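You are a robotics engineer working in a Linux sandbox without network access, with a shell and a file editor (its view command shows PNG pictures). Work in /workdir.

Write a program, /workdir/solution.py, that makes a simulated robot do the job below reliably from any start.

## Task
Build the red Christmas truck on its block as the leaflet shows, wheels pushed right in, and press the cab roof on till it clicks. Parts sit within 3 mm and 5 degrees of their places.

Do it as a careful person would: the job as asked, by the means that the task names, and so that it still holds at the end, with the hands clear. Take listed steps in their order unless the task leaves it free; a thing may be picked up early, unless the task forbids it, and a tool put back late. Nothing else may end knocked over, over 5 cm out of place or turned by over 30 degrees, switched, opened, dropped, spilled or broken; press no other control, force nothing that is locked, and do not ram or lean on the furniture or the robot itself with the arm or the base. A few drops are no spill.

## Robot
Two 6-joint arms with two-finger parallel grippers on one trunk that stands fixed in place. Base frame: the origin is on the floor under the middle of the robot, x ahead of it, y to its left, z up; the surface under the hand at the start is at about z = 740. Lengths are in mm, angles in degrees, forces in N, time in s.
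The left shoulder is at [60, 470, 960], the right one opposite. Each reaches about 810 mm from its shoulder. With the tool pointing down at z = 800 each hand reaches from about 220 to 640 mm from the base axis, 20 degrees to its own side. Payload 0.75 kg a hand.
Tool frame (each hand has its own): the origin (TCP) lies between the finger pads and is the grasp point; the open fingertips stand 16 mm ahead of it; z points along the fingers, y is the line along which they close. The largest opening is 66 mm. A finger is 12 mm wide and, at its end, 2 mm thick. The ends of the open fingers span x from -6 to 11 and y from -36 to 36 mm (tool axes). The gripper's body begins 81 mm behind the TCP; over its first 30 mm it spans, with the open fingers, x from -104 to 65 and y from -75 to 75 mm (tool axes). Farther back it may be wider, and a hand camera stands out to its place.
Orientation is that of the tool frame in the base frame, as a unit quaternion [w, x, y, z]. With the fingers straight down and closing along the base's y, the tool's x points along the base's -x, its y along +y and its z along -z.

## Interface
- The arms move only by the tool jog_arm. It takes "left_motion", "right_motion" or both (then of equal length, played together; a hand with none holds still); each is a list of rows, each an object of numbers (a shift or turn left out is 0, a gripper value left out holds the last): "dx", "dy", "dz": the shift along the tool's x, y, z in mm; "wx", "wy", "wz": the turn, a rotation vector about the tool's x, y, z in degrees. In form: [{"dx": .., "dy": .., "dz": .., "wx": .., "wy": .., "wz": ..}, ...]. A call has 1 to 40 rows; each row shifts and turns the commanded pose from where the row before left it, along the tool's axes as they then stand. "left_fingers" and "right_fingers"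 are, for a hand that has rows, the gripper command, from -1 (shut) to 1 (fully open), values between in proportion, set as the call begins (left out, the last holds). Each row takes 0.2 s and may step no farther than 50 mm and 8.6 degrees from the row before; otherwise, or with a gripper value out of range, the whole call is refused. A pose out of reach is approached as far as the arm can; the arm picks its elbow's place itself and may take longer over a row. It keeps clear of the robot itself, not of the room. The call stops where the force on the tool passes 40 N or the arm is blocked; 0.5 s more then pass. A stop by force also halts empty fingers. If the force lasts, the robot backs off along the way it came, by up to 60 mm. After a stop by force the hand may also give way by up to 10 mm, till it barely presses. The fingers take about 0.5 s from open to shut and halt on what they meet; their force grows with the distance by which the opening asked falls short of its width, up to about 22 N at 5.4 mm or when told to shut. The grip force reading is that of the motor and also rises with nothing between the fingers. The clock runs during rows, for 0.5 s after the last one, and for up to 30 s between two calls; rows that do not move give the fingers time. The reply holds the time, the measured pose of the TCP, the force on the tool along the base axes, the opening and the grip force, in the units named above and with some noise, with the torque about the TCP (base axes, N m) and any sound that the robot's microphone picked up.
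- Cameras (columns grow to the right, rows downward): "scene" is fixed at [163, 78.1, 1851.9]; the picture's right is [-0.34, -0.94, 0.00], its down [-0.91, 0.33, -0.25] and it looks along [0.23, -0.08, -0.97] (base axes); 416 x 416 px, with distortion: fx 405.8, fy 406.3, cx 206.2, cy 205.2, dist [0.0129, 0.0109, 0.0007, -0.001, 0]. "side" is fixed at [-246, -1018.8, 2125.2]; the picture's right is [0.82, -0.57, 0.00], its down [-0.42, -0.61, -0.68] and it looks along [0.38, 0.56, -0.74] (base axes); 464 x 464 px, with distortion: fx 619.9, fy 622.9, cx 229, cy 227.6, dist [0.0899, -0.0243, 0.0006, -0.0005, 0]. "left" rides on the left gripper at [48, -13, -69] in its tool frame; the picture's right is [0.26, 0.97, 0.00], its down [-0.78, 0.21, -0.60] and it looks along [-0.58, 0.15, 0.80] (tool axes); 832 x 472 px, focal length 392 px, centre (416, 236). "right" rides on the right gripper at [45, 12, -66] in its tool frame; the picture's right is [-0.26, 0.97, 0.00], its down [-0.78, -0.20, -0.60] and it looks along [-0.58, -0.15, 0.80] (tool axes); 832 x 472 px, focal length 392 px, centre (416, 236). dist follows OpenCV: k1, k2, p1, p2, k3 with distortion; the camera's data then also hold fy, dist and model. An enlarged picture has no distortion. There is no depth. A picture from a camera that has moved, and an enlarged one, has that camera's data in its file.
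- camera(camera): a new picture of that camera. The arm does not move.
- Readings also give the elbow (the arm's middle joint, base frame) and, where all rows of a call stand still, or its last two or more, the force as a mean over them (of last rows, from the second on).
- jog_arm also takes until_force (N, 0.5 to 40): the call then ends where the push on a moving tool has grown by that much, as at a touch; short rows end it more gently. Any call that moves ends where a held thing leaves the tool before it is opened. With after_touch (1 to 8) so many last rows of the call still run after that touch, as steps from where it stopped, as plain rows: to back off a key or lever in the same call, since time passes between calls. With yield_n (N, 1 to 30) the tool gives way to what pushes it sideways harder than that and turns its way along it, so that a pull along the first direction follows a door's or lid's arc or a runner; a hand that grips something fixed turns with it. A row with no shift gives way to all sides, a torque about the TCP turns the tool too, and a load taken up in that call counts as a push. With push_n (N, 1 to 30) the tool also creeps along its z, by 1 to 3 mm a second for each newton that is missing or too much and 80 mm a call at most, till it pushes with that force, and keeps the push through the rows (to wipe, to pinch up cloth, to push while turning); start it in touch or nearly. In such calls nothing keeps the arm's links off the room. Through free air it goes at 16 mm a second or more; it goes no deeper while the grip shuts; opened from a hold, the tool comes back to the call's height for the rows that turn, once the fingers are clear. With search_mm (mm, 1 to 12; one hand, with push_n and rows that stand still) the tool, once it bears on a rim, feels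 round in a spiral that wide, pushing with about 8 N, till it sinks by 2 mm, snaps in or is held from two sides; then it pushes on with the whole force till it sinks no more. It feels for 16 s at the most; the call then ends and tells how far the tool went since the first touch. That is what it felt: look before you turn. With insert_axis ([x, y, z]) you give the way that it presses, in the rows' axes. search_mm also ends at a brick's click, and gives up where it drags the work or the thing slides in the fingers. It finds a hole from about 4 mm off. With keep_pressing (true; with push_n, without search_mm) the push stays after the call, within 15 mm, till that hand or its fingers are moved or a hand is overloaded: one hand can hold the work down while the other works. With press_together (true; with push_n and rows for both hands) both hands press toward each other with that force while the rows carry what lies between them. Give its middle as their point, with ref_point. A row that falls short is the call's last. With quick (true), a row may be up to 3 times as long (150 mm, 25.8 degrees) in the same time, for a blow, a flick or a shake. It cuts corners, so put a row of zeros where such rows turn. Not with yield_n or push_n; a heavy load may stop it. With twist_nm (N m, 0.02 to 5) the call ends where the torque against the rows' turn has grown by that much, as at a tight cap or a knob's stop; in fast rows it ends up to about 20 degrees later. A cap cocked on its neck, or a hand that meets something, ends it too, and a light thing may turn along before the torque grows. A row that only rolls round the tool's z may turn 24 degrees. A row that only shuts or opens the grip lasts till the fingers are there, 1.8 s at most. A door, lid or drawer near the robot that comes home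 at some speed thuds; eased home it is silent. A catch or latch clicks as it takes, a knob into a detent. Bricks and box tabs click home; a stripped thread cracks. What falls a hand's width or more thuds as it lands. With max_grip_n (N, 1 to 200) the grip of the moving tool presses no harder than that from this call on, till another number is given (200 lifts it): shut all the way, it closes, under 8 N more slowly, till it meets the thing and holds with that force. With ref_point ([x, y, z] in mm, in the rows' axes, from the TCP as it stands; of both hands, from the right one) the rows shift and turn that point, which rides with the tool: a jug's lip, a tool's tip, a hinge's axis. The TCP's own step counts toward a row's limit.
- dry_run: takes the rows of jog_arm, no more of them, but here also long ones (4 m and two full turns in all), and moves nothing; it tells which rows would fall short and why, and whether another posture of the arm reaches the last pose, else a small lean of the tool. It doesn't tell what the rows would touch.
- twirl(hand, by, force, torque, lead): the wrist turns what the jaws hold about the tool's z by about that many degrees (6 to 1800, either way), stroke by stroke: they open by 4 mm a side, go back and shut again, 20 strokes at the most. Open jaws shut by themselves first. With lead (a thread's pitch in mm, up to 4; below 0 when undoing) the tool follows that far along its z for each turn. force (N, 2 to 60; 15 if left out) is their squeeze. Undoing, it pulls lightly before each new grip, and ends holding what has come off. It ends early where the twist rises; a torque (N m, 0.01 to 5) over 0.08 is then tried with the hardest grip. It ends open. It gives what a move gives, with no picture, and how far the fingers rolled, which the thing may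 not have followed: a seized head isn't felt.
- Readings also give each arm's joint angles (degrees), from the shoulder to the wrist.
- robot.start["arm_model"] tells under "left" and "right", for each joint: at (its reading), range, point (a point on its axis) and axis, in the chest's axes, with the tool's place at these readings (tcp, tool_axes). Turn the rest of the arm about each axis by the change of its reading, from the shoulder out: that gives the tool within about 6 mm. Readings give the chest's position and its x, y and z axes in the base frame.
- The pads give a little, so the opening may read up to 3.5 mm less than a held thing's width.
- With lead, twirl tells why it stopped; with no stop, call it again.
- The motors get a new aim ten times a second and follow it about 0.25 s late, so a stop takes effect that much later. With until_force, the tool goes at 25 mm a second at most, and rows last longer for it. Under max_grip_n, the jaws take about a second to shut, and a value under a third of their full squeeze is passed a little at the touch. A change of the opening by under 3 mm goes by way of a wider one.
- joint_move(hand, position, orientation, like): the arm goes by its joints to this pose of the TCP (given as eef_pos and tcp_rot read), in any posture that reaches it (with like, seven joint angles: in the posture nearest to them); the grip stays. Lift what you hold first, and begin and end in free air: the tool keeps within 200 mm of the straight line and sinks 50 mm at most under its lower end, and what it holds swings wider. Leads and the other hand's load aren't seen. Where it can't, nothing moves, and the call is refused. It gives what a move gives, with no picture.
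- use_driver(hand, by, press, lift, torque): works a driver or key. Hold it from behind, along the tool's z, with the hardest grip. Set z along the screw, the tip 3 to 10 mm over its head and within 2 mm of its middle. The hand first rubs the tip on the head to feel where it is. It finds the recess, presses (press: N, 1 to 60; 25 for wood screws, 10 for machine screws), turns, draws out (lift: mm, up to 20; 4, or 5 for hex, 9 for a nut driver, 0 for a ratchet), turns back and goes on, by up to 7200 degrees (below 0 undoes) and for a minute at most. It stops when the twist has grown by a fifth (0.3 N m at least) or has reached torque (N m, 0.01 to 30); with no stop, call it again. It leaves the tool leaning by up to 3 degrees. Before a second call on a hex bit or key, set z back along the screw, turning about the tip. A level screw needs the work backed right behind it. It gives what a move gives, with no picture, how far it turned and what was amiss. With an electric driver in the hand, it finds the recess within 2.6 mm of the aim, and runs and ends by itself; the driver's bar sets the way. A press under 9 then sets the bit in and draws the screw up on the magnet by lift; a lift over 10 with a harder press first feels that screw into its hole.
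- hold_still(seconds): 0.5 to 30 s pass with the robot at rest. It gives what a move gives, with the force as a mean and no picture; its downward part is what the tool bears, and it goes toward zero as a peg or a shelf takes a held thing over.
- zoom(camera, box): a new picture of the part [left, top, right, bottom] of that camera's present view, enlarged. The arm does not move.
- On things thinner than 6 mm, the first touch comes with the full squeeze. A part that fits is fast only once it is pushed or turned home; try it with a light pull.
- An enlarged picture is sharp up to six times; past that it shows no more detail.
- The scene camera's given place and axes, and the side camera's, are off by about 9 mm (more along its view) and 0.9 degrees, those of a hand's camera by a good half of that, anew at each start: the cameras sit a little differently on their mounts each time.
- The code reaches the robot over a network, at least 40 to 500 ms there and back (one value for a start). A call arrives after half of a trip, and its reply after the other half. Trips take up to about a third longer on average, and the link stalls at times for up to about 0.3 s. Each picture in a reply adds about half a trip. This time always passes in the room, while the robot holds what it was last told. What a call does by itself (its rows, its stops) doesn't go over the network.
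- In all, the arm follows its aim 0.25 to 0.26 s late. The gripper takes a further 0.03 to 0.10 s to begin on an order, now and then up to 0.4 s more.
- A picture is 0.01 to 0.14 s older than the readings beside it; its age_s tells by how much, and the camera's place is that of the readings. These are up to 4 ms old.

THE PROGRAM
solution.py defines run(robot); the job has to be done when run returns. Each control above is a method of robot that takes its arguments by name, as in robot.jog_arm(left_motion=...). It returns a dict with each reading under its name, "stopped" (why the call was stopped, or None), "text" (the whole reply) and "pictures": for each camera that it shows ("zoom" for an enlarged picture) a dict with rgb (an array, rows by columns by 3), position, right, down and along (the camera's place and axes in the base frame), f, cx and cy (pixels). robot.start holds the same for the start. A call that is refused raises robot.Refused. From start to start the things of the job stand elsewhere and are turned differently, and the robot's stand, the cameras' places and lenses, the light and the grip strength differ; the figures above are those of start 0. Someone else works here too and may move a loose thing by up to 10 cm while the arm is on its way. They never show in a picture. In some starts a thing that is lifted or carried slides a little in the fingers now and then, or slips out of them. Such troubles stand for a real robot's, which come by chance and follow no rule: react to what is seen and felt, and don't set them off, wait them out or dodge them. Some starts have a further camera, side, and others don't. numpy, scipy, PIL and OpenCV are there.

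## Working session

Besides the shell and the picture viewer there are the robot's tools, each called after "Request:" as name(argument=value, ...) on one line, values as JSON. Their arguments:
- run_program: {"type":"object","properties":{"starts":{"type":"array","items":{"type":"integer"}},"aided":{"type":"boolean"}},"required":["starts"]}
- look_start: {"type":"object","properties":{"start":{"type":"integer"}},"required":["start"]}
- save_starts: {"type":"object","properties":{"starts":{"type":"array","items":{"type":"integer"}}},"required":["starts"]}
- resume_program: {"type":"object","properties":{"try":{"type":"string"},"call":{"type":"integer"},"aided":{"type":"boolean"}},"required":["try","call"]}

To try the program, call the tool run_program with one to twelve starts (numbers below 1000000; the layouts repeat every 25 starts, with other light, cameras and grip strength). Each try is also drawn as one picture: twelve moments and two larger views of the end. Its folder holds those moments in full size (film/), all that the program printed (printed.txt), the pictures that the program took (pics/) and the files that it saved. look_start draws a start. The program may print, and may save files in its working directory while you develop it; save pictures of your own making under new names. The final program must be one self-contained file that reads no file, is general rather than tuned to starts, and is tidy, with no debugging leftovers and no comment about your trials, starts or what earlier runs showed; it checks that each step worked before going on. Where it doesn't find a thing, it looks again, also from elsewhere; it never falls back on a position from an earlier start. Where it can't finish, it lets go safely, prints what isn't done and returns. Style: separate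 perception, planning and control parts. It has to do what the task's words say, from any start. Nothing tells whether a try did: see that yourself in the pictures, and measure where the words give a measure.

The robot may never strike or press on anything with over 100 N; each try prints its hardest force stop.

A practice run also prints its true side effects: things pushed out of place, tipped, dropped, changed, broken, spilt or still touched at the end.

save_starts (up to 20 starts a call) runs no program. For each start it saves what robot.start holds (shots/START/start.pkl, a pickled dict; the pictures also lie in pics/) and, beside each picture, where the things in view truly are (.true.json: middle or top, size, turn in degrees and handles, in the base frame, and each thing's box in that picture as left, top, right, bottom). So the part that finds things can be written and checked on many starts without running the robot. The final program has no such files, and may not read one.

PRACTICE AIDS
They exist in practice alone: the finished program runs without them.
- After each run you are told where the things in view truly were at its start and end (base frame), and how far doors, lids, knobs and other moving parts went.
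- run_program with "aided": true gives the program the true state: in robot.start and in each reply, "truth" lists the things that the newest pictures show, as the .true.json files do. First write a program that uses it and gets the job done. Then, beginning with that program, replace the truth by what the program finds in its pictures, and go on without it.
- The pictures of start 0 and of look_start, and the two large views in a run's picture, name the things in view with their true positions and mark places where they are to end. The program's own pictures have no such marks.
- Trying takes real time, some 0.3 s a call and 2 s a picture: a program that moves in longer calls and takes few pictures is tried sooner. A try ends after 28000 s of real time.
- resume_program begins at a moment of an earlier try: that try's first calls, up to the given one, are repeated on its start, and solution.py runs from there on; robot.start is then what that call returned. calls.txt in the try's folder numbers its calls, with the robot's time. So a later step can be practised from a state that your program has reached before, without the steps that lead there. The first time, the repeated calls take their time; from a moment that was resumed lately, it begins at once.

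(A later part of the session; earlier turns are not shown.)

```bash
cd /workdir && cat src/70_job.py && cat dev/lg.sh
```

```text
# ======================================================================================
# The job
# ======================================================================================

class Job:
    """Fills the seats in the order of the leaflet, and checks each by sight before going on."""

    STEPS_PER_SEAT = 14
    EASY_REACH, DRAG_FORCE = 362, 5

    def __init__(self, robot):
        self.robot = robot
        self.world = World(robot.start)
        self.eyes = Eyes(robot, self.world)
        self.surveyor = Surveyor(robot, self.world)
        self.workers = left, right = [Worker(robot, self.world, self.eyes, hand) for hand in self.world.hands]
        left.partner, right.partner = right, left
        self.planners = [left.planner, right.planner]
        self.draws = 0

    def get_ready(self):
        """Finds the board and the parts, and from the hands' first pictures where the hands truly are."""
        world, start = self.world, self.robot.start
        world.place_robot(pose(-500 * X - BOARD_HEIGHT * Z))
        self.park()
        if not self.surveyor.find_board():
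            raise Mishap("the board isn't found")
        for worker in self.workers:
            hand = worker.hand
            hand.take(start)
            self.eyes.look(hand, reply=start)
            hand.take(worker.arm.reply)

    @property
    def helper_first(self):
        return sorted(self.workers, key=lambda worker: not worker.is_helping)

    def park(self):
        for worker in self.helper_first:
            worker.park()

    def survey(self):
        self.park()
        self.surveyor.survey()

    def worker_near(self, spot):
        return min(self.workers, key=lambda worker: norm(worker.hand.model.shoulder - spot))

    def inspect(self, part):
        """Takes a close look at a part whose pose is in doubt."""
        worker, views = self.worker_near(part.middle), []
        part.is_doubtful = False
        for _ in range(2):
            used = [unit(part.middle - view.camera.pose[:3, 3]) for view in views]
            if worker.aim(part.middle, clearest_sight(part, self.world.things, worker.hand.model.shoulder, used)):
                self.eyes.look(worker.hand)
                views.append(self.eyes.last_view)
        if views and not reconsider(self.world, part, views):
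            self.world.forget(part)

    def locate(self, kind):
        """Makes sure of the loose parts of a kind. What the scene camera misses, the hands look for."""
        world = self.world
        if world.needs_survey:
            self.survey()
        for spot in [None] + [(x, y, 70) for y in (130, 330, -130, -330) for x in (-100, 130)]:
            if spot and self.worker_near(spot).aim(spot, -Z):
                self.eyes.look(self.worker_near(spot).hand)
                Finder(world, self.eyes.last_view).find(kind)
            for part in world.loose:
                if part.kind is kind and part.is_doubtful:
                    self.inspect(part)
            if any(part.kind is kind for part in world.loose):
                return

    def worker_for(self, seat):
        """The arm at work, unless the other one is much nearer to this seat."""
        return min(self.workers, key=lambda worker: 120 * worker.is_parked + norm(
            worker.hand.model.shoulder - seat.pose[:3, 3] * (1, 5 if seat.kind is WHEEL else 1, 1)))

    def sight(self, seat, subject):
        """Looks at a seat, from a second side if need be. Tells whether the subject showed."""
        worker = self.worker_for(seat)
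        target = apply(seat.pose, seat.kind.shape.middle)
        inward = unit(-target * (1, 6 if seat.kind is WHEEL else 2, 0))
        if seat.kind is TREE or seat.rejections:
            inward = 2 * unit((target - worker.hand.model.shoulder) * (1, 1, 0))
        return any(worker.view(target, unit(slant * inward - Z), subject) for slant in (0.5, 0.1))

    def check(self, seat):
        """Judges a seated part; presses it if it stands proud, and disowns it if it sits wrong."""
        part, worker = seat.part, self.worker_for(seat)
        if not self.sight(seat, part):
            self.world.forget(part)
            raise Mishap(f"the {seat.name} isn't seen in its place")
        proud, beside, turned = seat.misfit(part.pose)
        is_tight = part.kind in PRESS_FORCES
        is_home = proud < (0.9 if is_tight else 1.7) + 0.3 * seat.presses
        if part.kind is ROOF and seat.presses < 2:
            seat.has_clicked |= any(worker.arm.heard_click for worker in self.workers)
            is_home = seat.has_clicked and proud < 2
        is_snug = is_home and beside < 2.2 and turned < 3.5
        if not is_snug and part.kind.button and seat.presses < 3 and seat.holds(part.pose):
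            seat.presses += 1
            worker.press(seat)
        elif proud < 2.7 and beside < 2.8 and turned < 4.6:
            seat.is_done = True
        else:
            seat.rejections += 1
            self.world.unseat(part)
            raise Mishap(f"the {seat.name} doesn't sit right")

    def take(self, part, carry, seat=None):
        """Picks a part up, after a look at the truck if the arm or the seat needs one."""
        world = self.world
        worker = self.workers[world.hands.index(carry.hand)]
        if not carry.hand.mount_checks:
            worker.view((-60, 150 * carry.hand.sign, 0), -Z, None)
        if carry.hand.mount_checks < 2 or (seat and world.chassis.doubt > 0.6):
            worker.view((seat or world.chassis).pose[:3, 3] * (1, 0, 1), -Z, world.chassis)
        worker.pick(part, carry)
        return worker

    def move_something(self, seat):
        """Makes the next carry towards filling a seat."""
        world = self.world
        if seat not in world.seats[:2]:
            self.bring_tail_within_reach()
        self.locate(seat.kind)
        candidates = [part for part in world.loose if part.kind is seat.kind]
        for part in candidates:
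            if seat.holds(part.pose) and seat.rejections < 2:
                return world.seat_part(seat, part)
        step = next_carry(self.planners, world, seat)
        if step is None:
            world.needs_survey = True
            for part in candidates:
                part.is_doubtful = True
            raise Mishap(f"no {seat.kind.name} can be brought to its place")
        part, carry, is_last = step
        if part.is_doubtful:
            self.inspect(part)
        elif is_last:
            seat.rejections = 0
            self.take(part, carry, seat).fit(seat)
        else:
            part.times_aside += 1
            self.take(part, carry).put_down(carry.goal)

    def slide_board(self, shift):
        """Slides the board over the table with both hands."""
        world = self.world
        self.park()
        try:
            for worker in self.workers:
                worker.hold_board()
            before = np.mean([hand.tool.pose[:3, 3] for hand in world.hands], 0)
            try:
                drag([worker.arm for worker in self.workers], shift, self.DRAG_FORCE * unit(shift) - Z)
            finally:
                after = np.mean([hand.tool.pose[:3, 3] for hand in world.hands], 0)
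                world.shift_bench(pose((before - after) * (1, 1, 0)))
                world.needs_survey = True
        finally:
            for worker in self.workers:
                if not worker.is_parked:
                    worker.release_board()
        self.survey()

    def clear_board_ends(self):
        """Moves the parts that would fall off the board or be pushed by it when it is drawn nearer."""
        world, (length, width, _) = self.world, self.world.board.shape.high

        def is_at_risk(part):
            x, y, _ = part.middle
            is_on_top = apply(part.pose, part.shape.corners)[:, 2].min() > -4
            return (x < -length and abs(y) < width + part.shape.radius) or (x > length - 20 and is_on_top)

        for part in filter(is_at_risk, world.loose):
            if part.is_doubtful:
                self.inspect(part)
        for part in filter(is_at_risk, world.loose):
            for carry in plan_aside(self.planners, world.things, part, [np.zeros(3)])[1][:part.times_aside < 2]:
                part.times_aside += 1
                self.take(part, carry).put_down(carry.goal)

    def bring_tail_within_reach(self):
        """The arms hardly reach the tail, so a distant board is drawn nearer for a while."""
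        if self.world.needs_survey:
            self.survey()
        while self.draws < 6:
            excess = -np.mean([hand.model.shoulder[0] for hand in self.world.hands]) - self.EASY_REACH
            if excess < 25 or any(worker.board_grip() is None for worker in self.workers):
                return
            self.clear_board_ends()
            self.draws += 1
            self.slide_board(-excess * X)

    def put_board_back(self):
        if self.world.needs_survey:
            self.survey()
        way_back = self.world.bench.pose[:3, 3] * (1, 1, 0)
        if norm(way_back) > 15:
            self.slide_board(way_back)

    def attempt(self, step, subject):
        """Runs a step, and clears up if it goes wrong. Tells whether it went well."""
        try:
            step()
            return True
        except (Mishap, self.robot.Refused) as mishap:
            print(f"At {subject}: {mishap}.")
            self.recover()
            return False

    def fill(self, seat):
        for _ in range(self.STEPS_PER_SEAT):
            step = self.check if seat.part else self.move_something
            self.attempt(lambda: step(seat), f"the {seat.name}")
            if seat.is_done:
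                return True
        return False

    def check_again(self):
        """Later work may have loosened what was fitted earlier."""
        for seat in sorted(self.world.seats, key=lambda seat: seat.pose[1, 3] > 20):
            if seat.kind is not CAB:
                seat.is_done, seat.presses = False, 0
                self.fill(seat)

    def recover(self):
        for worker in self.helper_first:
            try:
                worker.recover()
            except Mishap as mishap:
                print(f"Then {mishap}.")

    def build(self):
        seats = self.world.seats
        if any(self.attempt(self.get_ready, "the start") for _ in range(3)):
            if all(self.fill(seat) for seat in seats):
                self.check_again()
            for _ in range(3):
                self.attempt(self.put_board_back, "the board")
            any(self.attempt(self.park, "the end") for _ in range(3))
        missing = [seat.name for seat in seats if not seat.is_done]
        print(f"Not done: {', '.join(missing)}." if missing else "The truck is built.")


def run(robot):
    Job(robot).build()
# lg RUN t0 t1 [grep]
awk -v a=$2 -v b=$3 '$1+0>=a && $1+0<=b' /workdir/runs/$1/log.txt | grep -E "${4:-.}" | sed -E 's/ +/ /g; s/\[ /[/g; s/ \]/]/g; s/([0-9])\.([] ])/\1\2/g; s/([^0-9])0\./\1./g; s/^ ?([0-9]+)\.[0-9]/\1/' | cut -c1-150
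```

```bash
cd /workdir && ls runs/031_start46 | grep -v "^L" | tr '\n' ' '; ls runs/031_start46 | grep -E "survey|inspect|locate" | tr '\n' ' '; grep -nE "rail" runs/031_start46/log.txt | sed -E 's/ +/ /g' | cut -c1-220 | head -50
```

```text
calls.txt ck1004.pkl ck1055.pkl ck1102.pkl ck1149.pkl ck1196.pkl ck1245.pkl ck1292.pkl ck15.pkl ck178.pkl ck209.pkl ck260.pkl ck289.pkl ck318.pkl ck391.pkl ck476.pkl ck503.pkl ck542.pkl ck58.pkl ck584.pkl ck621.pkl ck666.pkl ck709.pkl ck762.pkl ck820.pkl ck857.pkl ck910.pkl ck957.pkl ck99.pkl film film.png in148.pkl in152.pkl in167.pkl in174.pkl in182.pkl in188.pkl in195.pkl in200.pkl in206.pkl in211.pkl in217.pkl in224.pkl in229.pkl in235.pkl in240.pkl in245.pkl in250.pkl in261.pkl in267.pkl in274.pkl in279.pkl in285.pkl in290.pkl in296.pkl in303.pkl in308.pkl in315.pkl in321.pkl in328.pkl in333.pkl in340.pkl in346.pkl in353.pkl in358.pkl in365.pkl in370.pkl in375.pkl in382.pkl in387.pkl in394.pkl in400.pkl in407.pkl in412.pkl in419.pkl in425.pkl in432.pkl in437.pkl in444.pkl in450.pkl in457.pkl in462.pkl in468.pkl in475.pkl in482.pkl in487.pkl in494.pkl in500.pkl in507.pkl in512.pkl in519.pkl in524.pkl log.txt pics printed.txt rec.pkl solution.py sv0.pkl sv164.pkl sv185.pkl sv214.pkl sv247.pkl sv26.pkl sv264.pkl sv293.pkl sv318.pkl sv343.pkl sv372.pkl sv397.pkl sv422.pkl sv447.pkl sv472.pkl sv497.pkl sv526.pkl sv531.pkl L001_survey.jpg L027_survey.jpg L147_inspect.jpg L148_inspect.jpg L149_inspect.jpg L150_inspect.jpg L151_inspect.jpg L152_inspect.jpg L153_inspect.jpg L154_inspect.jpg L165_survey.jpg L166_inspect.jpg L167_inspect.jpg L168_inspect.jpg L169_inspect.jpg L170_locate.jpg L171_locate.jpg L172_locate.jpg L173_inspect.jpg L174_inspect.jpg L175_inspect.jpg L176_inspect.jpg L177_locate.jpg L178_locate.jpg L179_locate.jpg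 L180_locate.jpg L181_inspect.jpg L182_inspect.jpg L183_inspect.jpg L184_inspect.jpg L185_locate.jpg L186_survey.jpg L187_inspect.jpg L188_inspect.jpg L189_inspect.jpg L190_inspect.jpg L191_locate.jpg L192_locate.jpg L193_locate.jpg L194_inspect.jpg L195_inspect.jpg L196_inspect.jpg L197_inspect.jpg L198_locate.jpg L199_inspect.jpg L200_inspect.jpg L201_inspect.jpg L202_inspect.jpg L203_locate.jpg L204_locate.jpg L205_inspect.jpg L206_inspect.jpg L207_inspect.jpg L208_inspect.jpg L209_locate.jpg L210_inspect.jpg L211_inspect.jpg L212_inspect.jpg L213_inspect.jpg L214_locate.jpg L215_survey.jpg L216_inspect.jpg L217_inspect.jpg L218_inspect.jpg L219_inspect.jpg L220_locate.jpg L221_locate.jpg L222_locate.jpg L223_inspect.jpg L224_inspect.jpg L225_inspect.jpg L226_inspect.jpg L227_locate.jpg L228_inspect.jpg L229_inspect.jpg L230_inspect.jpg L231_inspect.jpg L232_locate.jpg L233_locate.jpg L234_inspect.jpg L235_inspect.jpg L236_inspect.jpg L237_inspect.jpg L238_locate.jpg L239_inspect.jpg L240_inspect.jpg L241_inspect.jpg L242_inspect.jpg L243_locate.jpg L244_inspect.jpg L245_inspect.jpg L246_inspect.jpg L247_inspect.jpg L248_survey.jpg L249_inspect.jpg L250_inspect.jpg L251_inspect.jpg L252_inspect.jpg L253_locate.jpg L254_locate.jpg L255_locate.jpg L256_locate.jpg L257_locate.jpg L258_locate.jpg L259_locate.jpg L260_inspect.jpg L261_inspect.jpg L262_inspect.jpg L263_inspect.jpg L264_locate.jpg L265_survey.jpg L266_inspect.jpg L267_inspect.jpg L268_inspect.jpg L269_inspect.jpg L270_locate.jpg L271_locate.jpg L272_locate.jpg L273_inspect.jpg L274_inspect.jpg L275_inspect.jpg L276_inspect.jpg L277_locate.jpg L278_inspect.jpg L279_inspect.jpg L280_inspect.jpg L281_inspect.jpg L282_locate.jpg L283_locate.jpg L284_inspect.jpg L285_inspect.jpg L286_inspect.jpg L287_inspect.jpg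 L288_locate.jpg L289_inspect.jpg L290_inspect.jpg L291_inspect.jpg L292_inspect.jpg L293_locate.jpg L294_survey.jpg L295_inspect.jpg L296_inspect.jpg L297_inspect.jpg L298_inspect.jpg L299_locate.jpg L300_locate.jpg L301_locate.jpg L302_inspect.jpg L303_inspect.jpg L304_inspect.jpg L305_inspect.jpg L306_locate.jpg L307_inspect.jpg L308_inspect.jpg L309_inspect.jpg L310_inspect.jpg L311_locate.jpg L312_locate.jpg L313_locate.jpg L314_inspect.jpg L315_inspect.jpg L316_inspect.jpg L317_inspect.jpg L318_locate.jpg L319_survey.jpg L320_inspect.jpg L321_inspect.jpg L322_inspect.jpg L323_inspect.jpg L324_locate.jpg L325_locate.jpg L326_locate.jpg L327_inspect.jpg L328_inspect.jpg L329_inspect.jpg L330_inspect.jpg L331_locate.jpg L332_inspect.jpg L333_inspect.jpg L334_inspect.jpg L335_inspect.jpg L336_locate.jpg L337_locate.jpg L338_locate.jpg L339_inspect.jpg L340_inspect.jpg L341_inspect.jpg L342_inspect.jpg L343_locate.jpg L344_survey.jpg L345_inspect.jpg L346_inspect.jpg L347_inspect.jpg L348_inspect.jpg L349_locate.jpg L350_locate.jpg L351_locate.jpg L352_inspect.jpg L353_inspect.jpg L354_inspect.jpg L355_inspect.jpg L356_locate.jpg L357_inspect.jpg L358_inspect.jpg L359_inspect.jpg L360_inspect.jpg L361_locate.jpg L362_locate.jpg L363_locate.jpg L364_inspect.jpg L365_inspect.jpg L366_inspect.jpg L367_inspect.jpg L368_locate.jpg L369_inspect.jpg L370_inspect.jpg L371_inspect.jpg L372_inspect.jpg L373_survey.jpg L374_inspect.jpg L375_inspect.jpg L376_inspect.jpg L377_inspect.jpg L378_locate.jpg L379_locate.jpg L380_locate.jpg L381_inspect.jpg L382_inspect.jpg L383_inspect.jpg L384_inspect.jpg L385_locate.jpg L386_inspect.jpg L387_inspect.jpg L388_inspect.jpg L389_inspect.jpg L390_locate.jpg L391_locate.jpg L392_locate.jpg L393_inspect.jpg L394_inspect.jpg L395_inspect.jpg L396_inspect.jpg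 L397_locate.jpg L398_survey.jpg L399_inspect.jpg L400_inspect.jpg L401_inspect.jpg L402_inspect.jpg L403_locate.jpg L404_locate.jpg L405_locate.jpg L406_inspect.jpg L407_inspect.jpg L408_inspect.jpg L409_inspect.jpg L410_locate.jpg L411_inspect.jpg L412_inspect.jpg L413_inspect.jpg L414_inspect.jpg L415_locate.jpg L416_locate.jpg L417_locate.jpg L418_inspect.jpg L419_inspect.jpg L420_inspect.jpg L421_inspect.jpg L422_locate.jpg L423_survey.jpg L424_inspect.jpg L425_inspect.jpg L426_inspect.jpg L427_inspect.jpg L428_locate.jpg L429_locate.jpg L430_locate.jpg L431_inspect.jpg L432_inspect.jpg L433_inspect.jpg L434_inspect.jpg L435_locate.jpg L436_inspect.jpg L437_inspect.jpg L438_inspect.jpg L439_inspect.jpg L440_locate.jpg L441_locate.jpg L442_locate.jpg L443_inspect.jpg L444_inspect.jpg L445_inspect.jpg L446_inspect.jpg L447_locate.jpg L448_survey.jpg L449_inspect.jpg L450_inspect.jpg L451_inspect.jpg L452_inspect.jpg L453_locate.jpg L454_locate.jpg L455_locate.jpg L456_inspect.jpg L457_inspect.jpg L458_inspect.jpg L459_inspect.jpg L460_locate.jpg L461_inspect.jpg L462_inspect.jpg L463_inspect.jpg L464_inspect.jpg L465_locate.jpg L466_locate.jpg L467_inspect.jpg L468_inspect.jpg L469_inspect.jpg L470_inspect.jpg L471_locate.jpg L472_locate.jpg L473_survey.jpg L474_inspect.jpg L475_inspect.jpg L476_inspect.jpg L477_inspect.jpg L478_locate.jpg L479_locate.jpg L480_locate.jpg L481_inspect.jpg L482_inspect.jpg L483_inspect.jpg L484_inspect.jpg L485_locate.jpg L486_inspect.jpg L487_inspect.jpg L488_inspect.jpg L489_inspect.jpg L490_locate.jpg L491_locate.jpg L492_locate.jpg L493_inspect.jpg L494_inspect.jpg L495_inspect.jpg L496_inspect.jpg L497_locate.jpg L498_survey.jpg L499_inspect.jpg L500_inspect.jpg L501_inspect.jpg L502_inspect.jpg L503_locate.jpg L504_locate.jpg L505_locate.jpg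 L506_inspect.jpg L507_inspect.jpg L508_inspect.jpg L509_inspect.jpg L510_locate.jpg L511_inspect.jpg L512_inspect.jpg L513_inspect.jpg L514_inspect.jpg L515_locate.jpg L516_locate.jpg L517_locate.jpg L518_inspect.jpg L519_inspect.jpg L520_inspect.jpg L521_inspect.jpg L522_locate.jpg L523_inspect.jpg L524_inspect.jpg L525_inspect.jpg L526_inspect.jpg L527_survey.jpg L532_survey.jpg 1: 11.2 SURVEY L1 19s base[11 -8 -2.] stake rail 0.59 d[12 2 -1.] t179/0 y-0
334:1417.5 INSPECT L150 4s stake rail [134. 269. 23.] up[-0. -0.3 1. ] 0.36 -> stake rail [133. 269. 21.] up[-0. -0. 1.] 0.50
337:1437.1 INSPECT L154 4s stake rail [ 199. -324. 3.] up[-0. 0. 1.] 0.00 -> stake rail [ 195. -318. 13.] up[ 0. -0. 1.] 0.71
338:1437.1 == left stake rail 0.1s stake rail [ 195. -318. 13.] cost 4 r w6 tilt20 gaze56 skew0 spare16 at[26. 0. 24.] short0/0
355:1526.8 misfit check left stake rail [-0.1 0.4 1.3]
358:1533.8 SURVEY L165 1s lost [] new ['stake rail? [134. 270. 21.] up[ 0. -0. 1.] 0.75'] lacks []
361:1550.2 INSPECT L169 4s stake rail [134. 269. 22.] up[ 0. -0. 1.] 0.52 -> stake rail [133. 269. 21.] up[0. 0. 1.] 0.47
367:1604.0 INSPECT L176 3s stake rail [-123. 20. 50.] up[ 0.9 -0.1 0.4] 0.18 -> stake rail [-125. 11. 44.] up[ 1. -0.2 0.2] 0.21
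374:1669.6 INSPECT L184 3s stake rail [ 1. -359. 59.] up[-1. -0. 0.] 0.00 -> stake rail [ 37. -366. -0.] up[-0.1 -0.4 0.9] 0.41
376:1676.0 == right stake rail 0.0s None
377:1676.0 MISHAP no stake rail can be brought to its place
380:1681.7 SURVEY L186 1s lost [] new ['stake rail? [135. 271. 21.] up[ 0. -0. 1.] 0.74'] lacks []
383:1698.3 INSPECT L190 4s stake rail [134. 268. 21.] up[-0. 0. 1.] 0.51 -> stake rail [133. 269. 21.] up[0. 0. 1.] 0.47
389:1752.8 INSPECT L197 3s stake rail [-129. 33. 47.] up[-0.8 0.4 0.5] 0.24 -> stake rail [-127. 26. 38.] up[-0.8 0.2 0.5] 0.22
393:1782.6 INSPECT L202 2s stake rail [ 89. 306. 22.] up[-0. -0.1 1. ] 0.24 -> stake rail [ 85. 291. 29.] up[-0.7 0.1 0.7] 0.20
398:1829.8 INSPECT L208 2s stake rail [334. 49. 31.] up[-0.6 0.8 -0.2] 0.26 -> stake rail [341. 47. 21.] up[-0.5 0.5 -0.7] 0.38
402:1855.3 INSPECT L213 3s stake rail [ 12. -336. 58.] up[-1. 0.1 -0. ] 0.22 -> stake rail [ 35. -334. 33.] up[-1. 0.1 0. ] 0.29
404:1861.8 == right stake rail 0.0s None
405:1861.8 MISHAP no stake rail can be brought to its place
408:1872.2 SURVEY L215 1s lost [] new ['stake rail? [134. 271. 21.] up[ 0. -0. 1.] 0.75'] lacks []
411:1888.3 INSPECT L219 3s stake rail [134. 269. 22.] up[-0. 0. 1.] 0.52 -> stake rail [133. 269. 21.] up[-0. 0. 1.] 0.47
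417:1940.0 INSPECT L226 3s stake rail [-128. 11. 46.] up[ 0.8 -0.5 0.4] 0.21 -> stake rail [-134. 5. 36.] up[0.9 0. 0.4] 0.26
421:1969.8 INSPECT L231 2s stake rail [ 88. 306. 22.] up[-0. -0.1 1. ] 0.27 -> stake rail [ 98. 290. 35.] up[ 0.6 0.7 -0.2] 0.25
426:2016.5 INSPECT L237 2s stake rail [333. 48. 30.] up[-0.6 0.7 -0.2] 0.00 -> stake rail [330. 49. 26.] up[-0.7 0.6 -0.4] 0.29
430:2042.8 INSPECT L242 3s stake rail [ 0. -336. 60.] up[ 1. -0.1 0. ] 0.23 -> stake rail [ 38. -340. 2.] up[ 0.2 -0.4 0.9] 0.43
434:2060.0 INSPECT L247 2s stake rail [ 63. -339. 51.] up[-1. -0.1 0. ] 0.23 -> stake rail [ 77. -332. 46.] up[-1. 0.2 -0. ] 0.26
435:2060.0 == right stake rail 0.0s None
436:2060.0 MISHAP no stake rail can be brought to its place
439:2070.2 SURVEY L248 1s lost [] new ['stake rail? [134. 270. 21.] up[ 0. -0. 1.] 0.75'] lacks []
442:2086.7 INSPECT L252 4s stake rail [134. 268. 21.] up[-0. 0. 1.] 0.52 -> stake rail [133. 269. 21.] up[0. 0. 1.] 0.47
452:2173.8 INSPECT L263 2s stake rail [ 3. -362. 62.] up[1. 0.1 0.1] 0.23 -> stake rail [ 37. -364. -3.] up[-0.1 -0.4 0.9] 0.37
454:2179.8 == right stake rail 0.0s None
455:2179.8 MISHAP no stake rail can be brought to its place
458:2189.8 SURVEY L265 1s lost [] new ['stake rail? [134. 270. 21.] up[ 0. -0. 1.] 0.74'] lacks []
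461:2205.4 INSPECT L269 3s stake rail [134. 269. 21.] up[-0. 0. 1.] 0.51 -> stake rail [133. 269. 21.] up[0. 0. 1.] 0.47
467:2257.6 INSPECT L276 2s stake rail [-126. 34. 52.] up[ 0.9 0.3 -0.3] 0.19 -> stake rail [-114. 28. 53.] up[ 0.8 -0.3 -0.5] 0.18
471:2286.6 INSPECT L281 2s stake rail [ 87. 306. 22.] up[ 0. -0.1 1. ] 0.26 -> stake rail [ 92. 296. 34.] up[ 0.7 0.6 -0.4] 0.20
476:2332.3 INSPECT L287 2s stake rail [332. 52. 29.] up[-0.6 0.7 -0.4] 0.00 -> stake rail [369. 31. 17.] up[ 0.1 -0.9 0.5] 0.00
480:2356.5 INSPECT L292 3s stake rail [ 8. -340. 53.] up[ 1. -0.1 0.2] 0.35 -> stake rail [ 7. -338. 58.] up[ 0.9 -0.3 0.4] 0.30
482:2363.2 == right stake rail 0.0s None
483:2363.2 MISHAP no stake rail can be brought to its place
486:2369.1 SURVEY L294 1s lost [] new ['stake rail? [135. 271. 21.] up[ 0. -0. 1.] 0.76'] lacks []
489:2385.6 INSPECT L298 4s stake rail [134. 268. 20.] up[-0. 0. 1.] 0.49 -> stake rail [133. 269. 21.] up[0. 0. 1.] 0.47
495:2438.5 INSPECT L305 2s stake rail [-126. 22. 51.] up[ 0.8 -0.3 0.5] 0.17 -> stake rail [-127. 10. 40.] up[ 0.9 -0.2 0.3] 0.19
499:2467.4 INSPECT L310 3s stake rail [ 97. 306. 22.] up[0. 0.1 1. ] 0.16 -> stake rail [123. 279. 22.] up[ 0. 0.7 -0.7] 0.32
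505:2514.2 INSPECT L317 3s stake rail [ 2. -356. 59.] up[-1. -0. 0.] 0.00 -> stake rail [ 39. -365. -2.] up[-0. -0.4 0.9] 0.45
507:2521.1 == right stake rail 0.0s None
508:2521.1 MISHAP no stake rail can be brought to its place
511:2527.1 SURVEY L319 1s lost [] new ['stake rail? [134. 271. 21.] up[ 0. -0. 1.] 0.75'] lacks []
514:2544.0 INSPECT L323 3s stake rail [134. 268. 21.] up[-0. 0. 1.] 0.52 -> stake rail [138. 272. 17.] up[-0. -0.3 0.9] 0.41
```

```bash
cd /workdir && cat src/50_planning.py
```

```text
# ======================================================================================
# Planning
# ======================================================================================

NEVER = 1e3
PICK_PLAY, RELEASE_PLAY = 11.0, 6.0
TALLEST_LOOSE = 112
STAND_OFF = 45
VIEW_DISTANCE = 215
ATTITUDES = np.array([turn(heading * Z) @ turn((180 - tilt) * Y) @ turn(roll * Z)
                      for tilt in range(0, 61, 10) for heading in range(0, 360 if tilt else 1, 20)
                      for roll in range(0, 360, 30)])


def apply_all(poses, points):
    return points @ np.swapaxes(poses[..., :3, :3], -1, -2) + poses[..., None, :3, 3]


def cloud(shape, step):
    return np.vstack([shape.skin(step)[0], shape.edges[::max(1, round(step / EDGE_STEP)), :3],
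                      shape.corners])


class Relief:
    """The height of what stands on the bench, in cells of 1 mm, grown by several margins."""

    CORNER, CELLS = np.array([-330, -620]), (900, 1300)
    MARGINS = np.array([0, 1, 2, 3, 5, 8, 12, 18])
    FINE = 8

    def __init__(self, bodies):
        self.height = np.full(self.CELLS, -9, np.float32)
        for body in bodies:
            for solid in body.shape.bulk:
                if solid.material != TABLE:
                    self._paint(solid, body.pose)
        grown, self.layers = np.round(self.height * self.FINE).astype(np.int16), []
        for margin in range(self.MARGINS[-1] + 1):
            if margin in self.MARGINS:
                self.layers.append(grown.ravel())
            kernel = cv2.getStructuringElement((cv2.MORPH_CROSS, cv2.MORPH_RECT)[margin % 2], (3, 3))
            grown = np.maximum(grown + self.FINE, cv2.dilate(grown, kernel) + self.FINE * (margin % 2))

    def _paint(self, solid, where):
        corners = apply(where, solid.corners)
        flat = corners[:, :2] - self.CORNER
        low = np.clip(np.floor(flat.min(0)).astype(int), 0, self.CELLS)
        high = np.clip(np.ceil(flat.max(0)).astype(int) + 1, 0, self.CELLS)
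        x, y = np.ogrid[low[0]:high[0], low[1]:high[1]]
        x, y = x + self.CORNER[0], y + self.CORNER[1]
        top = np.full(high - low, corners[:, 2].max())
        for a, b, c, d in solid.planes @ inv(where):
            if c > 0.05:
                top = np.minimum(top, -(a * x + b * y + d) / c)
        for a, b, d in ConvexHull(corners[:, :2]).equations:
            top[a * x + b * y + d > 0] = -99
        window = self.height[low[0]:high[0], low[1]:high[1]]
        np.maximum(window, top, out=window)

    def _cells(self, points):
        cell = np.clip(np.rint(points[..., :2] - self.CORNER), 0, np.subtract(self.CELLS, 1)).astype(int)
        return cell[..., 0] * self.CELLS[1] + cell[..., 1]

    def under(self, points):
        return self.height.ravel()[self._cells(points)]

    def clearance(self, clouds):
        """For each cloud of points the widest margin that it keeps, or -1."""
        cells, z = self._cells(clouds), clouds[..., 2] * self.FINE
        near = np.nonzero(z < self.layers[-1][cells])
        rows, cells, z = near[0], cells[near], z[near]
        out = np.full(len(clouds), self.MARGINS[-1])
        for layer, less in zip(self.layers[::-1], [*self.MARGINS[-2::-1], -1]):
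            near = z < layer[cells]
            rows, cells, z = rows[near], cells[near], z[near]
            out[rows] = less
        return out


class Planner:
    """Chooses grips and ways for one hand."""

    def __init__(self, hand):
        self.hand = hand
        self.finger = finger_shape(1)
        fine, coarse = cloud(self.finger, 3), cloud(self.finger, 7)
        self.tip_cloud = fine[fine[:, 2] > 0]
        self.finger_cloud = np.vstack([self.tip_cloud, coarse[coarse[:, 2] <= 0]])
        self.body_cloud = cloud(hand.gripper.shape, 12)
        self._holds = {}

    def fingers(self, points, openings):
        one = points + np.multiply.outer(openings, Y / 2)[..., None, :]
        return np.concatenate([one, one * (1, -1, 1)], -2)

    def room(self, relief, tools, opening, load=None):
        """Clearance of the whole gripper, and of what it carries, at these tool poses."""
        points = [self.fingers(self.finger_cloud, opening), self.body_cloud]
        if load is not None:
            points.append(apply(load.local, cloud(load.shape, 6)))
        return relief.clearance(apply_all(np.asarray(tools), np.vstack(points)))

    def holds(self, kind, row):
        """Whether only the pads touch the part in this grip."""
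        if (kind, row) not in self._holds:
            points = apply(inv(kind.grips[row, 0]), kind.shape.edges[:, :3])
            beside = np.c_[points[:, 0], np.abs(points[:, 1]) - kind.widths[row] / 2 - 1.5, points[:, 2]]
            self._holds[kind, row] = (self.finger.distance(beside).min() > -0.6
                                      and self.hand.gripper.shape.distance(points).min() > 3)
        return self._holds[kind, row]

    def posture_cost(self, tools):
        """How awkward these tool poses are for the arm and for its camera."""
        cost = np.full(tools.shape[:-2], NEVER)
        chosen = tools[..., 2, 2] < -0.25
        tools = tools[chosen]
        joints, spare = self.hand.model.inverse(tools)
        gaze = angle(tools[:, :3, :3] @ self.hand.camera.local[:3, 2], -Z)
        cost[chosen] = (np.interp(spare, (0.5, 3, 8, 20), (20, 10, 3, 0), left=NEVER)
                        + np.interp(joints[:, 2], (20, 35), (5, 0))
                        + (angle(tools[:, :3, 2], -Z) / 40) ** 2 + (np.maximum(gaze - 40, 0) / 25) ** 2
                        + 6 * np.abs(tools[:, 2, 1]) + np.maximum(np.abs(joints[:, 3]) - 100, 0) / 10)
        return cost

    def room_cost(self, relief, tools, widths, play):
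        """How tight it is for the gripper at these tool poses, and just above them."""
        fingers = np.concatenate([self.fingers(self.tip_cloud, widths), self.fingers(
            self.finger_cloud, np.minimum(widths + play, WIDEST))], -2)
        body = apply_all(tools, self.body_cloud)
        elbow, wrist = self.hand.model.elbow_and_wrist(self.hand.model.inverse(tools)[0])
        forearm = wrist[:, None] + np.linspace(0, 0.6, 12)[:, None] * (elbow - wrist)[:, None] - 55 * Z
        off_board = (np.abs(body[..., 1]) > 345) & (body[..., 2] < 40)
        return (np.interp(relief.clearance(apply_all(tools, fingers)), (0, 1, 2, 3, 5), (25, 8, 3, 1, 0), left=NEVER)
                + np.interp(relief.clearance(np.concatenate([body, forearm], 1)), (1, 2, 3, 5, 8, 12),
                            (25, 14, 9, 4, 1.5, 0), left=NEVER)
                + 10 * off_board.any(1))

    def way_out(self, relief, tool, opening, part):
        """The direction in which the open hand best backs off from a part, or comes to it."""
        steps = np.array([3, 6, 10, 16, 24, 34, STAND_OFF])
        fingers = self.fingers(self.finger_cloud[self.finger_cloud[:, 2] > -30], opening)
        best, best_score = Z, -np.inf
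        for rise, aside in itertools.product((0, 0.3, 0.6, 1, -1.5), (0, -12, 12, -25, 25)):
            way = unit(rise * Z - (1 - rise) * tool[:3, :3] @ rot(aside * X)[:, 2])
            tools = np.array([pose(way * step) @ tool for step in steps])
            to_part = part.shape.distance(apply_all(inv(part.pose) @ tools, fingers).reshape(-1, 3))
            to_part = np.minimum(to_part.reshape(len(steps), -1).min(1), 4)
            score = (np.min(self.room(relief, tools, opening) - steps / 12, initial=3)
                     + to_part.min() + 2 * np.minimum(to_part, 2.8).sum() - abs(rise) - abs(aside) / 30
                     - NEVER * (way[2] < 0.25 or self.hand.model.inverse(tools[-1], ease=True)[1] < 0))
            if score > best_score:
                best, best_score = way, score
        return best

    def way_in(self, relief, tool, height=0):
        """An offset of about this height from a pose, at which the hand and its load have room all round."""
        offsets = np.array([(x, y, z) for z in range(10, 130, 10) for x in (0, -7, 7) for y in (0, -7, 7)])
        tools = np.array([pose(offset) @ tool for offset in offsets])
        room = self.room(relief, tools, self.hand.opening, self.hand.held)
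        return offsets[np.argmin(norm(offsets - height * Z, axis=1) + 30 * np.maximum(5 - room, 0)
                                 + NEVER * (self.hand.model.inverse(tools, ease=True)[1] < 0))]

    def best_of(self, relief, tools, opening, costs=0.0, play=0.0):
        """The index of the easiest of these tool poses, or None."""
        costs = costs + self.posture_cost(tools)
        chosen = np.argsort(costs)[:150]
        chosen = chosen[costs[chosen] < NEVER]
        if not len(chosen):
            return None
        costs = costs[chosen] + self.room_cost(relief, tools[chosen], np.full(len(chosen), opening), play)
        return chosen[costs.argmin()] if costs.min() < NEVER else None

    def best_goal(self, relief, goals):
        """The easiest of these poses for the part as it is held, or None."""
        part = self.hand.held
        if not goals:
            return None
        places, costs = (np.array(column) for column in zip(*goals))
        twins = part.kind.twins
        tools = (places[:, None] @ np.linalg.inv(part.local @ twins)).reshape(-1, 4, 4)
        best = self.best_of(relief, tools, self.hand.opening, np.repeat(costs, len(twins)), RELEASE_PLAY - 2)
        if best is None:
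            return None
        part.relabel(twins[best % len(twins)])
        return places[best // len(twins)]

    def rest_goal(self, relief, wish):
        """Where to let the held part go: in the wished pose, in a usual rest, or much as it hangs.

        If the fingers are in the way, that is a little above the board.
        """
        part = self.hand.held
        choices = [lambda: [] if wish is None else [(wish, 0)], lambda: rest_poses(part.kind, relief),
                   lambda: rest_poses(part.kind, relief, [(part.pose[2, :3], 0)])]
        for lifts, choice in zip(((0, 3, 6), (0, 3), (0, 3, 6, 12, 25)), choices):
            rests = choice()
            for lift in lifts:
                goal = self.best_goal(relief, [(pose(lift * Z) @ where, cost) for where, cost in rests])
                if goal is not None:
                    return goal
        return None

    def pointing(self, relief, point, target, axis, wish, opening):
        """An easy pose that has a point of the tool at the target and an axis of it about as wished."""
        tools = pose(target) @ ATTITUDES @ pose(-point)
        best = self.best_of(relief, tools, opening, (angle(tools[:, :3, :3] @ axis, wish) / 12) ** 2
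                            + np.abs(self.hand.model.inverse(tools)[0][:, 5] - self.hand.joints[5]) / 90)
        return None if best is None else tools[best]

    def _ladder(self, joints):
        """Postures each a rung higher: straight up, or from the shoulder where that is out of reach."""
        model, rungs = self.hand.model, [joints]
        while model.forward(rungs[-1])[2, 3] < 420 and len(rungs) < 30:
            higher, spare = model.inverse(pose(20 * Z) @ model.forward(rungs[-1]), ease=True)
            rungs.append(higher if spare > 0 else rungs[-1] - (0, 2, 0, 0, 0, 0))
        return np.array(rungs), model.forward(np.array(rungs))[:, 2, 3]

    def route(self, relief, goal, opening):
        """Postures that lead up, across and down to the goal, clear of everything."""
        hand = self.hand
        (up, up_heights), (down, down_heights) = self._ladder(hand.joints), self._ladder(goal)
        ends = hand.model.forward(np.array([hand.joints, goal]))
        distance, turning = gap(*ends)
        far = distance > 70 or turning > 30
        enough = 18 if far else min(8, self.room(relief, ends, opening, hand.held).min())
        lowest = np.vstack([self.body_cloud, [16 * Z]] + (
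            [apply(hand.held.local, hand.held.shape.corners)] if hand.held else []))
        for height in range(0, 420, 20):
            a, b = up[:np.searchsorted(up_heights, height) + 1], down[:np.searchsorted(down_heights, height) + 1]
            count = int(np.abs((b[-1] - a[-1]) * (1, 1, 1, 0.4, 0.4, 0.25)).max() / 1.5) + 2
            tools = hand.model.forward(np.linspace(a[-1], b[-1], count))
            if far and apply_all(tools, lowest)[..., 2].min() < TALLEST_LOOSE:
                continue
            if self.room(relief, tools, opening, hand.held).min() >= max(enough, 1):
                break
        return np.vstack([a, b[::-1]])


def clearest_sight(part, screens, shoulder, used=()):
    """A new direction, on the side of this shoulder, in which a camera sees most of a part's edges."""
    points = apply(part.pose, part.shape.edges[::3, :3])
    outward = unit((part.middle - shoulder) * (1, 1, 0))

    def merit(way):
        eye = part.middle - VIEW_DISTANCE * way
        shown = cast(screens, eye, unit(points - eye))[0] > norm(points - eye, axis=1) - 1.5
        return (shown.mean() + 0.3 * np.abs(way @ part.pose[:3, :3]).min()
                + sum(min(angle(way, other), 40) / 80 for other in used))

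    return max((unit(rot(heading * Z) @ outward - dip * Z)
                for heading in range(-45, 46, 15) for dip in (0.7, 1, 1.4, 2.5)[:4 if used else 3]), key=merit)


class Stance:
    """What each grip costs one hand while a part is at one pose. Tightness is worked out on demand."""

    def __init__(self, planner, relief, kind, where, cost, play, grips, lead_in=None):
        self.planner, self.relief, self.kind, self.where = planner, relief, kind, where
        self.play, self.grips, self.lead_in = play, grips, lead_in
        ends = [where] if lead_in is None else [where, pose(lead_in) @ where]
        self.by_twin = (np.max([planner.posture_cost(end @ grips) for end in ends], 0) + cost).astype(np.float32)
        self.costs = self.by_twin.min(1)
        self.checked = self.costs >= NEVER

    def check(self, rows):
        rows = rows[~self.checked[rows]]
        row, twin = np.nonzero(self.by_twin[rows] < NEVER)
        row = rows[row]
        for k in range(0, len(row), 100):
            r, t = row[k:k + 100], twin[k:k + 100]
            tools = self.where @ self.grips[r, t]
            cost = self.planner.room_cost(self.relief, tools, self.kind.widths[r], self.play)
            if self.lead_in is not None:
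                cost = np.maximum(cost, self.planner.room_cost(
                    self.relief, pose(self.lead_in) @ tools, self.kind.widths[r], self.play))
            self.by_twin[r, t] += cost
        self.costs[rows] = self.by_twin[rows].min(1) + [
            0 if self.planner.holds(self.kind, r) else NEVER for r in rows]
        self.checked[rows] = True

    def grip(self, row):
        return self.grips[row, self.by_twin[row].argmin()]


class Carry:
    """One pick and place: which hand, the grip on the part as it lies, and as it is put down."""

    def __init__(self, pick, place, row, cost):
        self.hand = pick.planner.hand
        self.pick_grip, self.place_grip = pick.grip(row), place.grip(row)
        self.square_grip = pick.kind.grips[row, pick.by_twin[row].argmin() % len(pick.kind.twins)]
        self.width, self.goal, self.cost = pick.kind.widths[row], place.where, cost


def cheapest_carries(picks, rests, places, legs):
    """The cheapest chain of so many carries. Each argument has a row of stances per pose, one per hand."""
    layers = [picks] + [rests] * (legs - 1) + [places]
    grip_costs = picks[0][0].kind.costs
    for _ in range(400):
        tables = [np.array([[stance.costs for stance in row] for row in layer]) for layer in layers]
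        arriving = [tables[-1]]
        for table in tables[-2:0:-1]:
            onward = (table + arriving[0].min(0) + grip_costs).min((1, 2))
            arriving.insert(0, table + onward[:, None, None])
        carries, here, settled = [], 0, True
        for leg in range(legs):
            total = tables[leg][here] + arriving[leg].min(0) + grip_costs
            if total.min() >= NEVER:
                return None
            side, row = np.unravel_index(total.argmin(), total.shape)
            there = arriving[leg][:, side, row].argmin()
            pair = layers[leg][here][side], layers[leg + 1][there][side]
            carries.append(Carry(*pair, row, total.min()))
            if not (pair[0].checked[row] and pair[1].checked[row]):
                settled = False
                both = pair[0].costs + pair[1].costs + grip_costs + NEVER * (pair[0].checked & pair[1].checked)
                rows = np.argsort(both)[:80 // pair[0].grips.shape[1] + 1]
                for stance in pair:
                    stance.check(rows[both[rows] < NEVER])
            here = there
        if settled:
            return carries
    return None


def rest_poses(kind, relief, rests=None):
    """Poses in which the part may be put down on free spots of the board, with their costs."""
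    free = cv2.distanceTransform((np.abs(relief.height) < 0.5).astype(np.uint8), cv2.DIST_L2, 5)
    spots = []
    for _ in range(10):
        cell = np.unravel_index(free.argmax(), free.shape)
        spots.append(np.r_[cell + relief.CORNER, 0])
        cv2.circle(free, (int(cell[1]), int(cell[0])), 55, 0, -1)
    points, out = cloud(kind.shape, 5), []
    for up, cost in rests or kind.rests:
        sweep = 360 // len(kind.twins) if abs(up @ kind.axis) > 0.9 else 360
        for spot, yaw in itertools.product(spots, range(0, sweep, 30)):
            where = pose(spot, rot(yaw * Z) @ swing(up, Z)) @ pose(-kind.shape.middle)
            where[2, 3] -= apply(where, points)[:, 2].min()
            footprint = apply(where, points) * (1, 1, 0) + 5.5 * Z
            if relief.under(footprint).min() > -1 and relief.clearance(footprint[None])[0] >= 5:
                out.append((where, cost))
    return out


def entries(seat):
    """Poses in which a part may be let go in its seat, with their costs.

    Where the fingers have no room or the arm no reach, a part need only be a little way in, and
    a thin one may lean. It slides the rest of the way, or is pressed home.
    """
    shape = seat.kind.shape
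    out = [(pose(-seat.way * short) @ seat.pose, 0.7 * short)
           for short in np.linspace(0, min(7, seat.depth - 5), 4)]
    if seat.kind in (BED_SIDE, RAIL, TAILGATE):
        along = Y if seat.kind is TAILGATE else X
        pivot = pose((shape.low[2] + 2.5) * Z)
        for lean, pitch in itertools.product((-8, -4, 0, 4, 8), (-2, 0, 2)):
            tipped = pivot @ turn(lean * along + pitch * np.cross(Z, along)) @ inv(pivot)
            out.append((out[3][0] @ tipped, 5 + abs(lean) + 3 * abs(pitch)))
    return out


def plan_carries(planners, relief, part, goals, lead_in=None):
    """The cost of bringing a part to one of the goals, and the carries that it takes.

    If one grip won't do, the part is put down on the board in between.
    """
    kind = part.kind

    def stances(poses, *more):
        return [[Stance(planner, relief, kind, where, cost, *more) for planner in planners]
                for where, cost in poses]

    take_costs = kind.take_costs
    for failed in part.failed_grips:
        apart = twist_between(failed, kind.takes.reshape(-1, 4, 4)).reshape(*kind.takes.shape[:2], 6)
        take_costs = take_costs + 6 * np.exp(-np.sum((apart / 20) ** 2, -1))
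    picks = stances([(part.pose, take_costs)], PICK_PLAY, kind.takes)
    places = stances(goals, RELEASE_PLAY, kind.grips, lead_in)
    plans, rests = [(NEVER, [])], None
    for legs, too_dear in ((1, 0), (2, 18), (3, 42)) if places else ():
        if any(cost < too_dear for cost, _ in plans):
            break
        if legs == 2:
            rests = stances(rest_poses(kind, relief), PICK_PLAY, kind.grips)
        carries = cheapest_carries(picks, rests, places, legs) if legs == 1 or rests else None
        if carries:
            plans.append((carries[0].cost + 8 * (legs - 1), carries))
    return min(plans, key=lambda plan: plan[0])


def plan_to_seat(planners, things, part, seat):
    relief = Relief([body for body in things if body is not part])
    lead_in = -seat.way * (seat.depth + (36 if seat.kind is TAILGATE else 6))
    if seat.kind is WHEEL:
        tyre = cloud(WHEEL.shape, 5)
        tyre = apply(seat.pose, tyre[tyre[:, 1] < 0])
        if relief.clearance(np.array([tyre + share * lead_in for share in (0.3, 0.65, 1)])).min() < 2:
            return NEVER, []
    frailty = 25 * (part.kind.costs[:, None] >= FRAIL)
    goals = [(where, cost + frailty) for where, cost in entries(seat)]
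    return plan_carries(planners, relief, part, goals, lead_in)


def plan_aside(planners, things, part, spots):
    """A plan to put a part down away from the truck and from these spots."""
    relief = Relief([body for body in things if body is not part])
    away = [(where, cost) for where, cost in rest_poses(part.kind, relief)
            if min(norm(where[:3, 3] - spot) for spot in spots) > 120
            and abs(where[1, 3]) > 115 and where[2, 2] > 0.9]
    return plan_carries(planners, relief, part, away)


def next_carry(planners, world, seat):
    """The part to move next for this seat, its carry, and whether that ends in the seat.

    A loose part that is in the way is first put aside. Returns None if nothing helps.
    """
    spot = seat.pose[:3, 3]
    options = []
    for part in sorted((part for part in world.loose if part.kind is seat.kind),
                       key=lambda part: norm(part.middle - spot * (1, 4, 1))):
        cost, carries = plan_to_seat(planners, world.things, part, seat)
        options.append((cost + 12 * len(options), part, carries, len(carries) == 1))
        if cost < 16:
            break
    if not options:
        return None
    cost, wanted = min(options, key=lambda option: option[0])[:2]
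    for other in world.loose if cost > 30 else ():
        if other is wanted or min(norm(other.middle - spot), norm(other.middle - wanted.middle)) > 150:
            continue
        things = [body for body in world.things if body is not other]
        if plan_to_seat(planners, things, wanted, seat)[0] < min(cost - 12, NEVER):
            first, carries = plan_aside(planners, world.things, other, (spot, wanted.middle))
            if carries:
                then = plan_to_seat(planners, things + [Part(other.kind, carries[-1].goal)], wanted, seat)[0]
                options.append((first + 8 + 10 * other.times_aside + then, other, carries, False))
    cost, part, carries, is_last = min(options, key=lambda option: option[0])
    return (part, carries[0], is_last) if cost < NEVER else None
```

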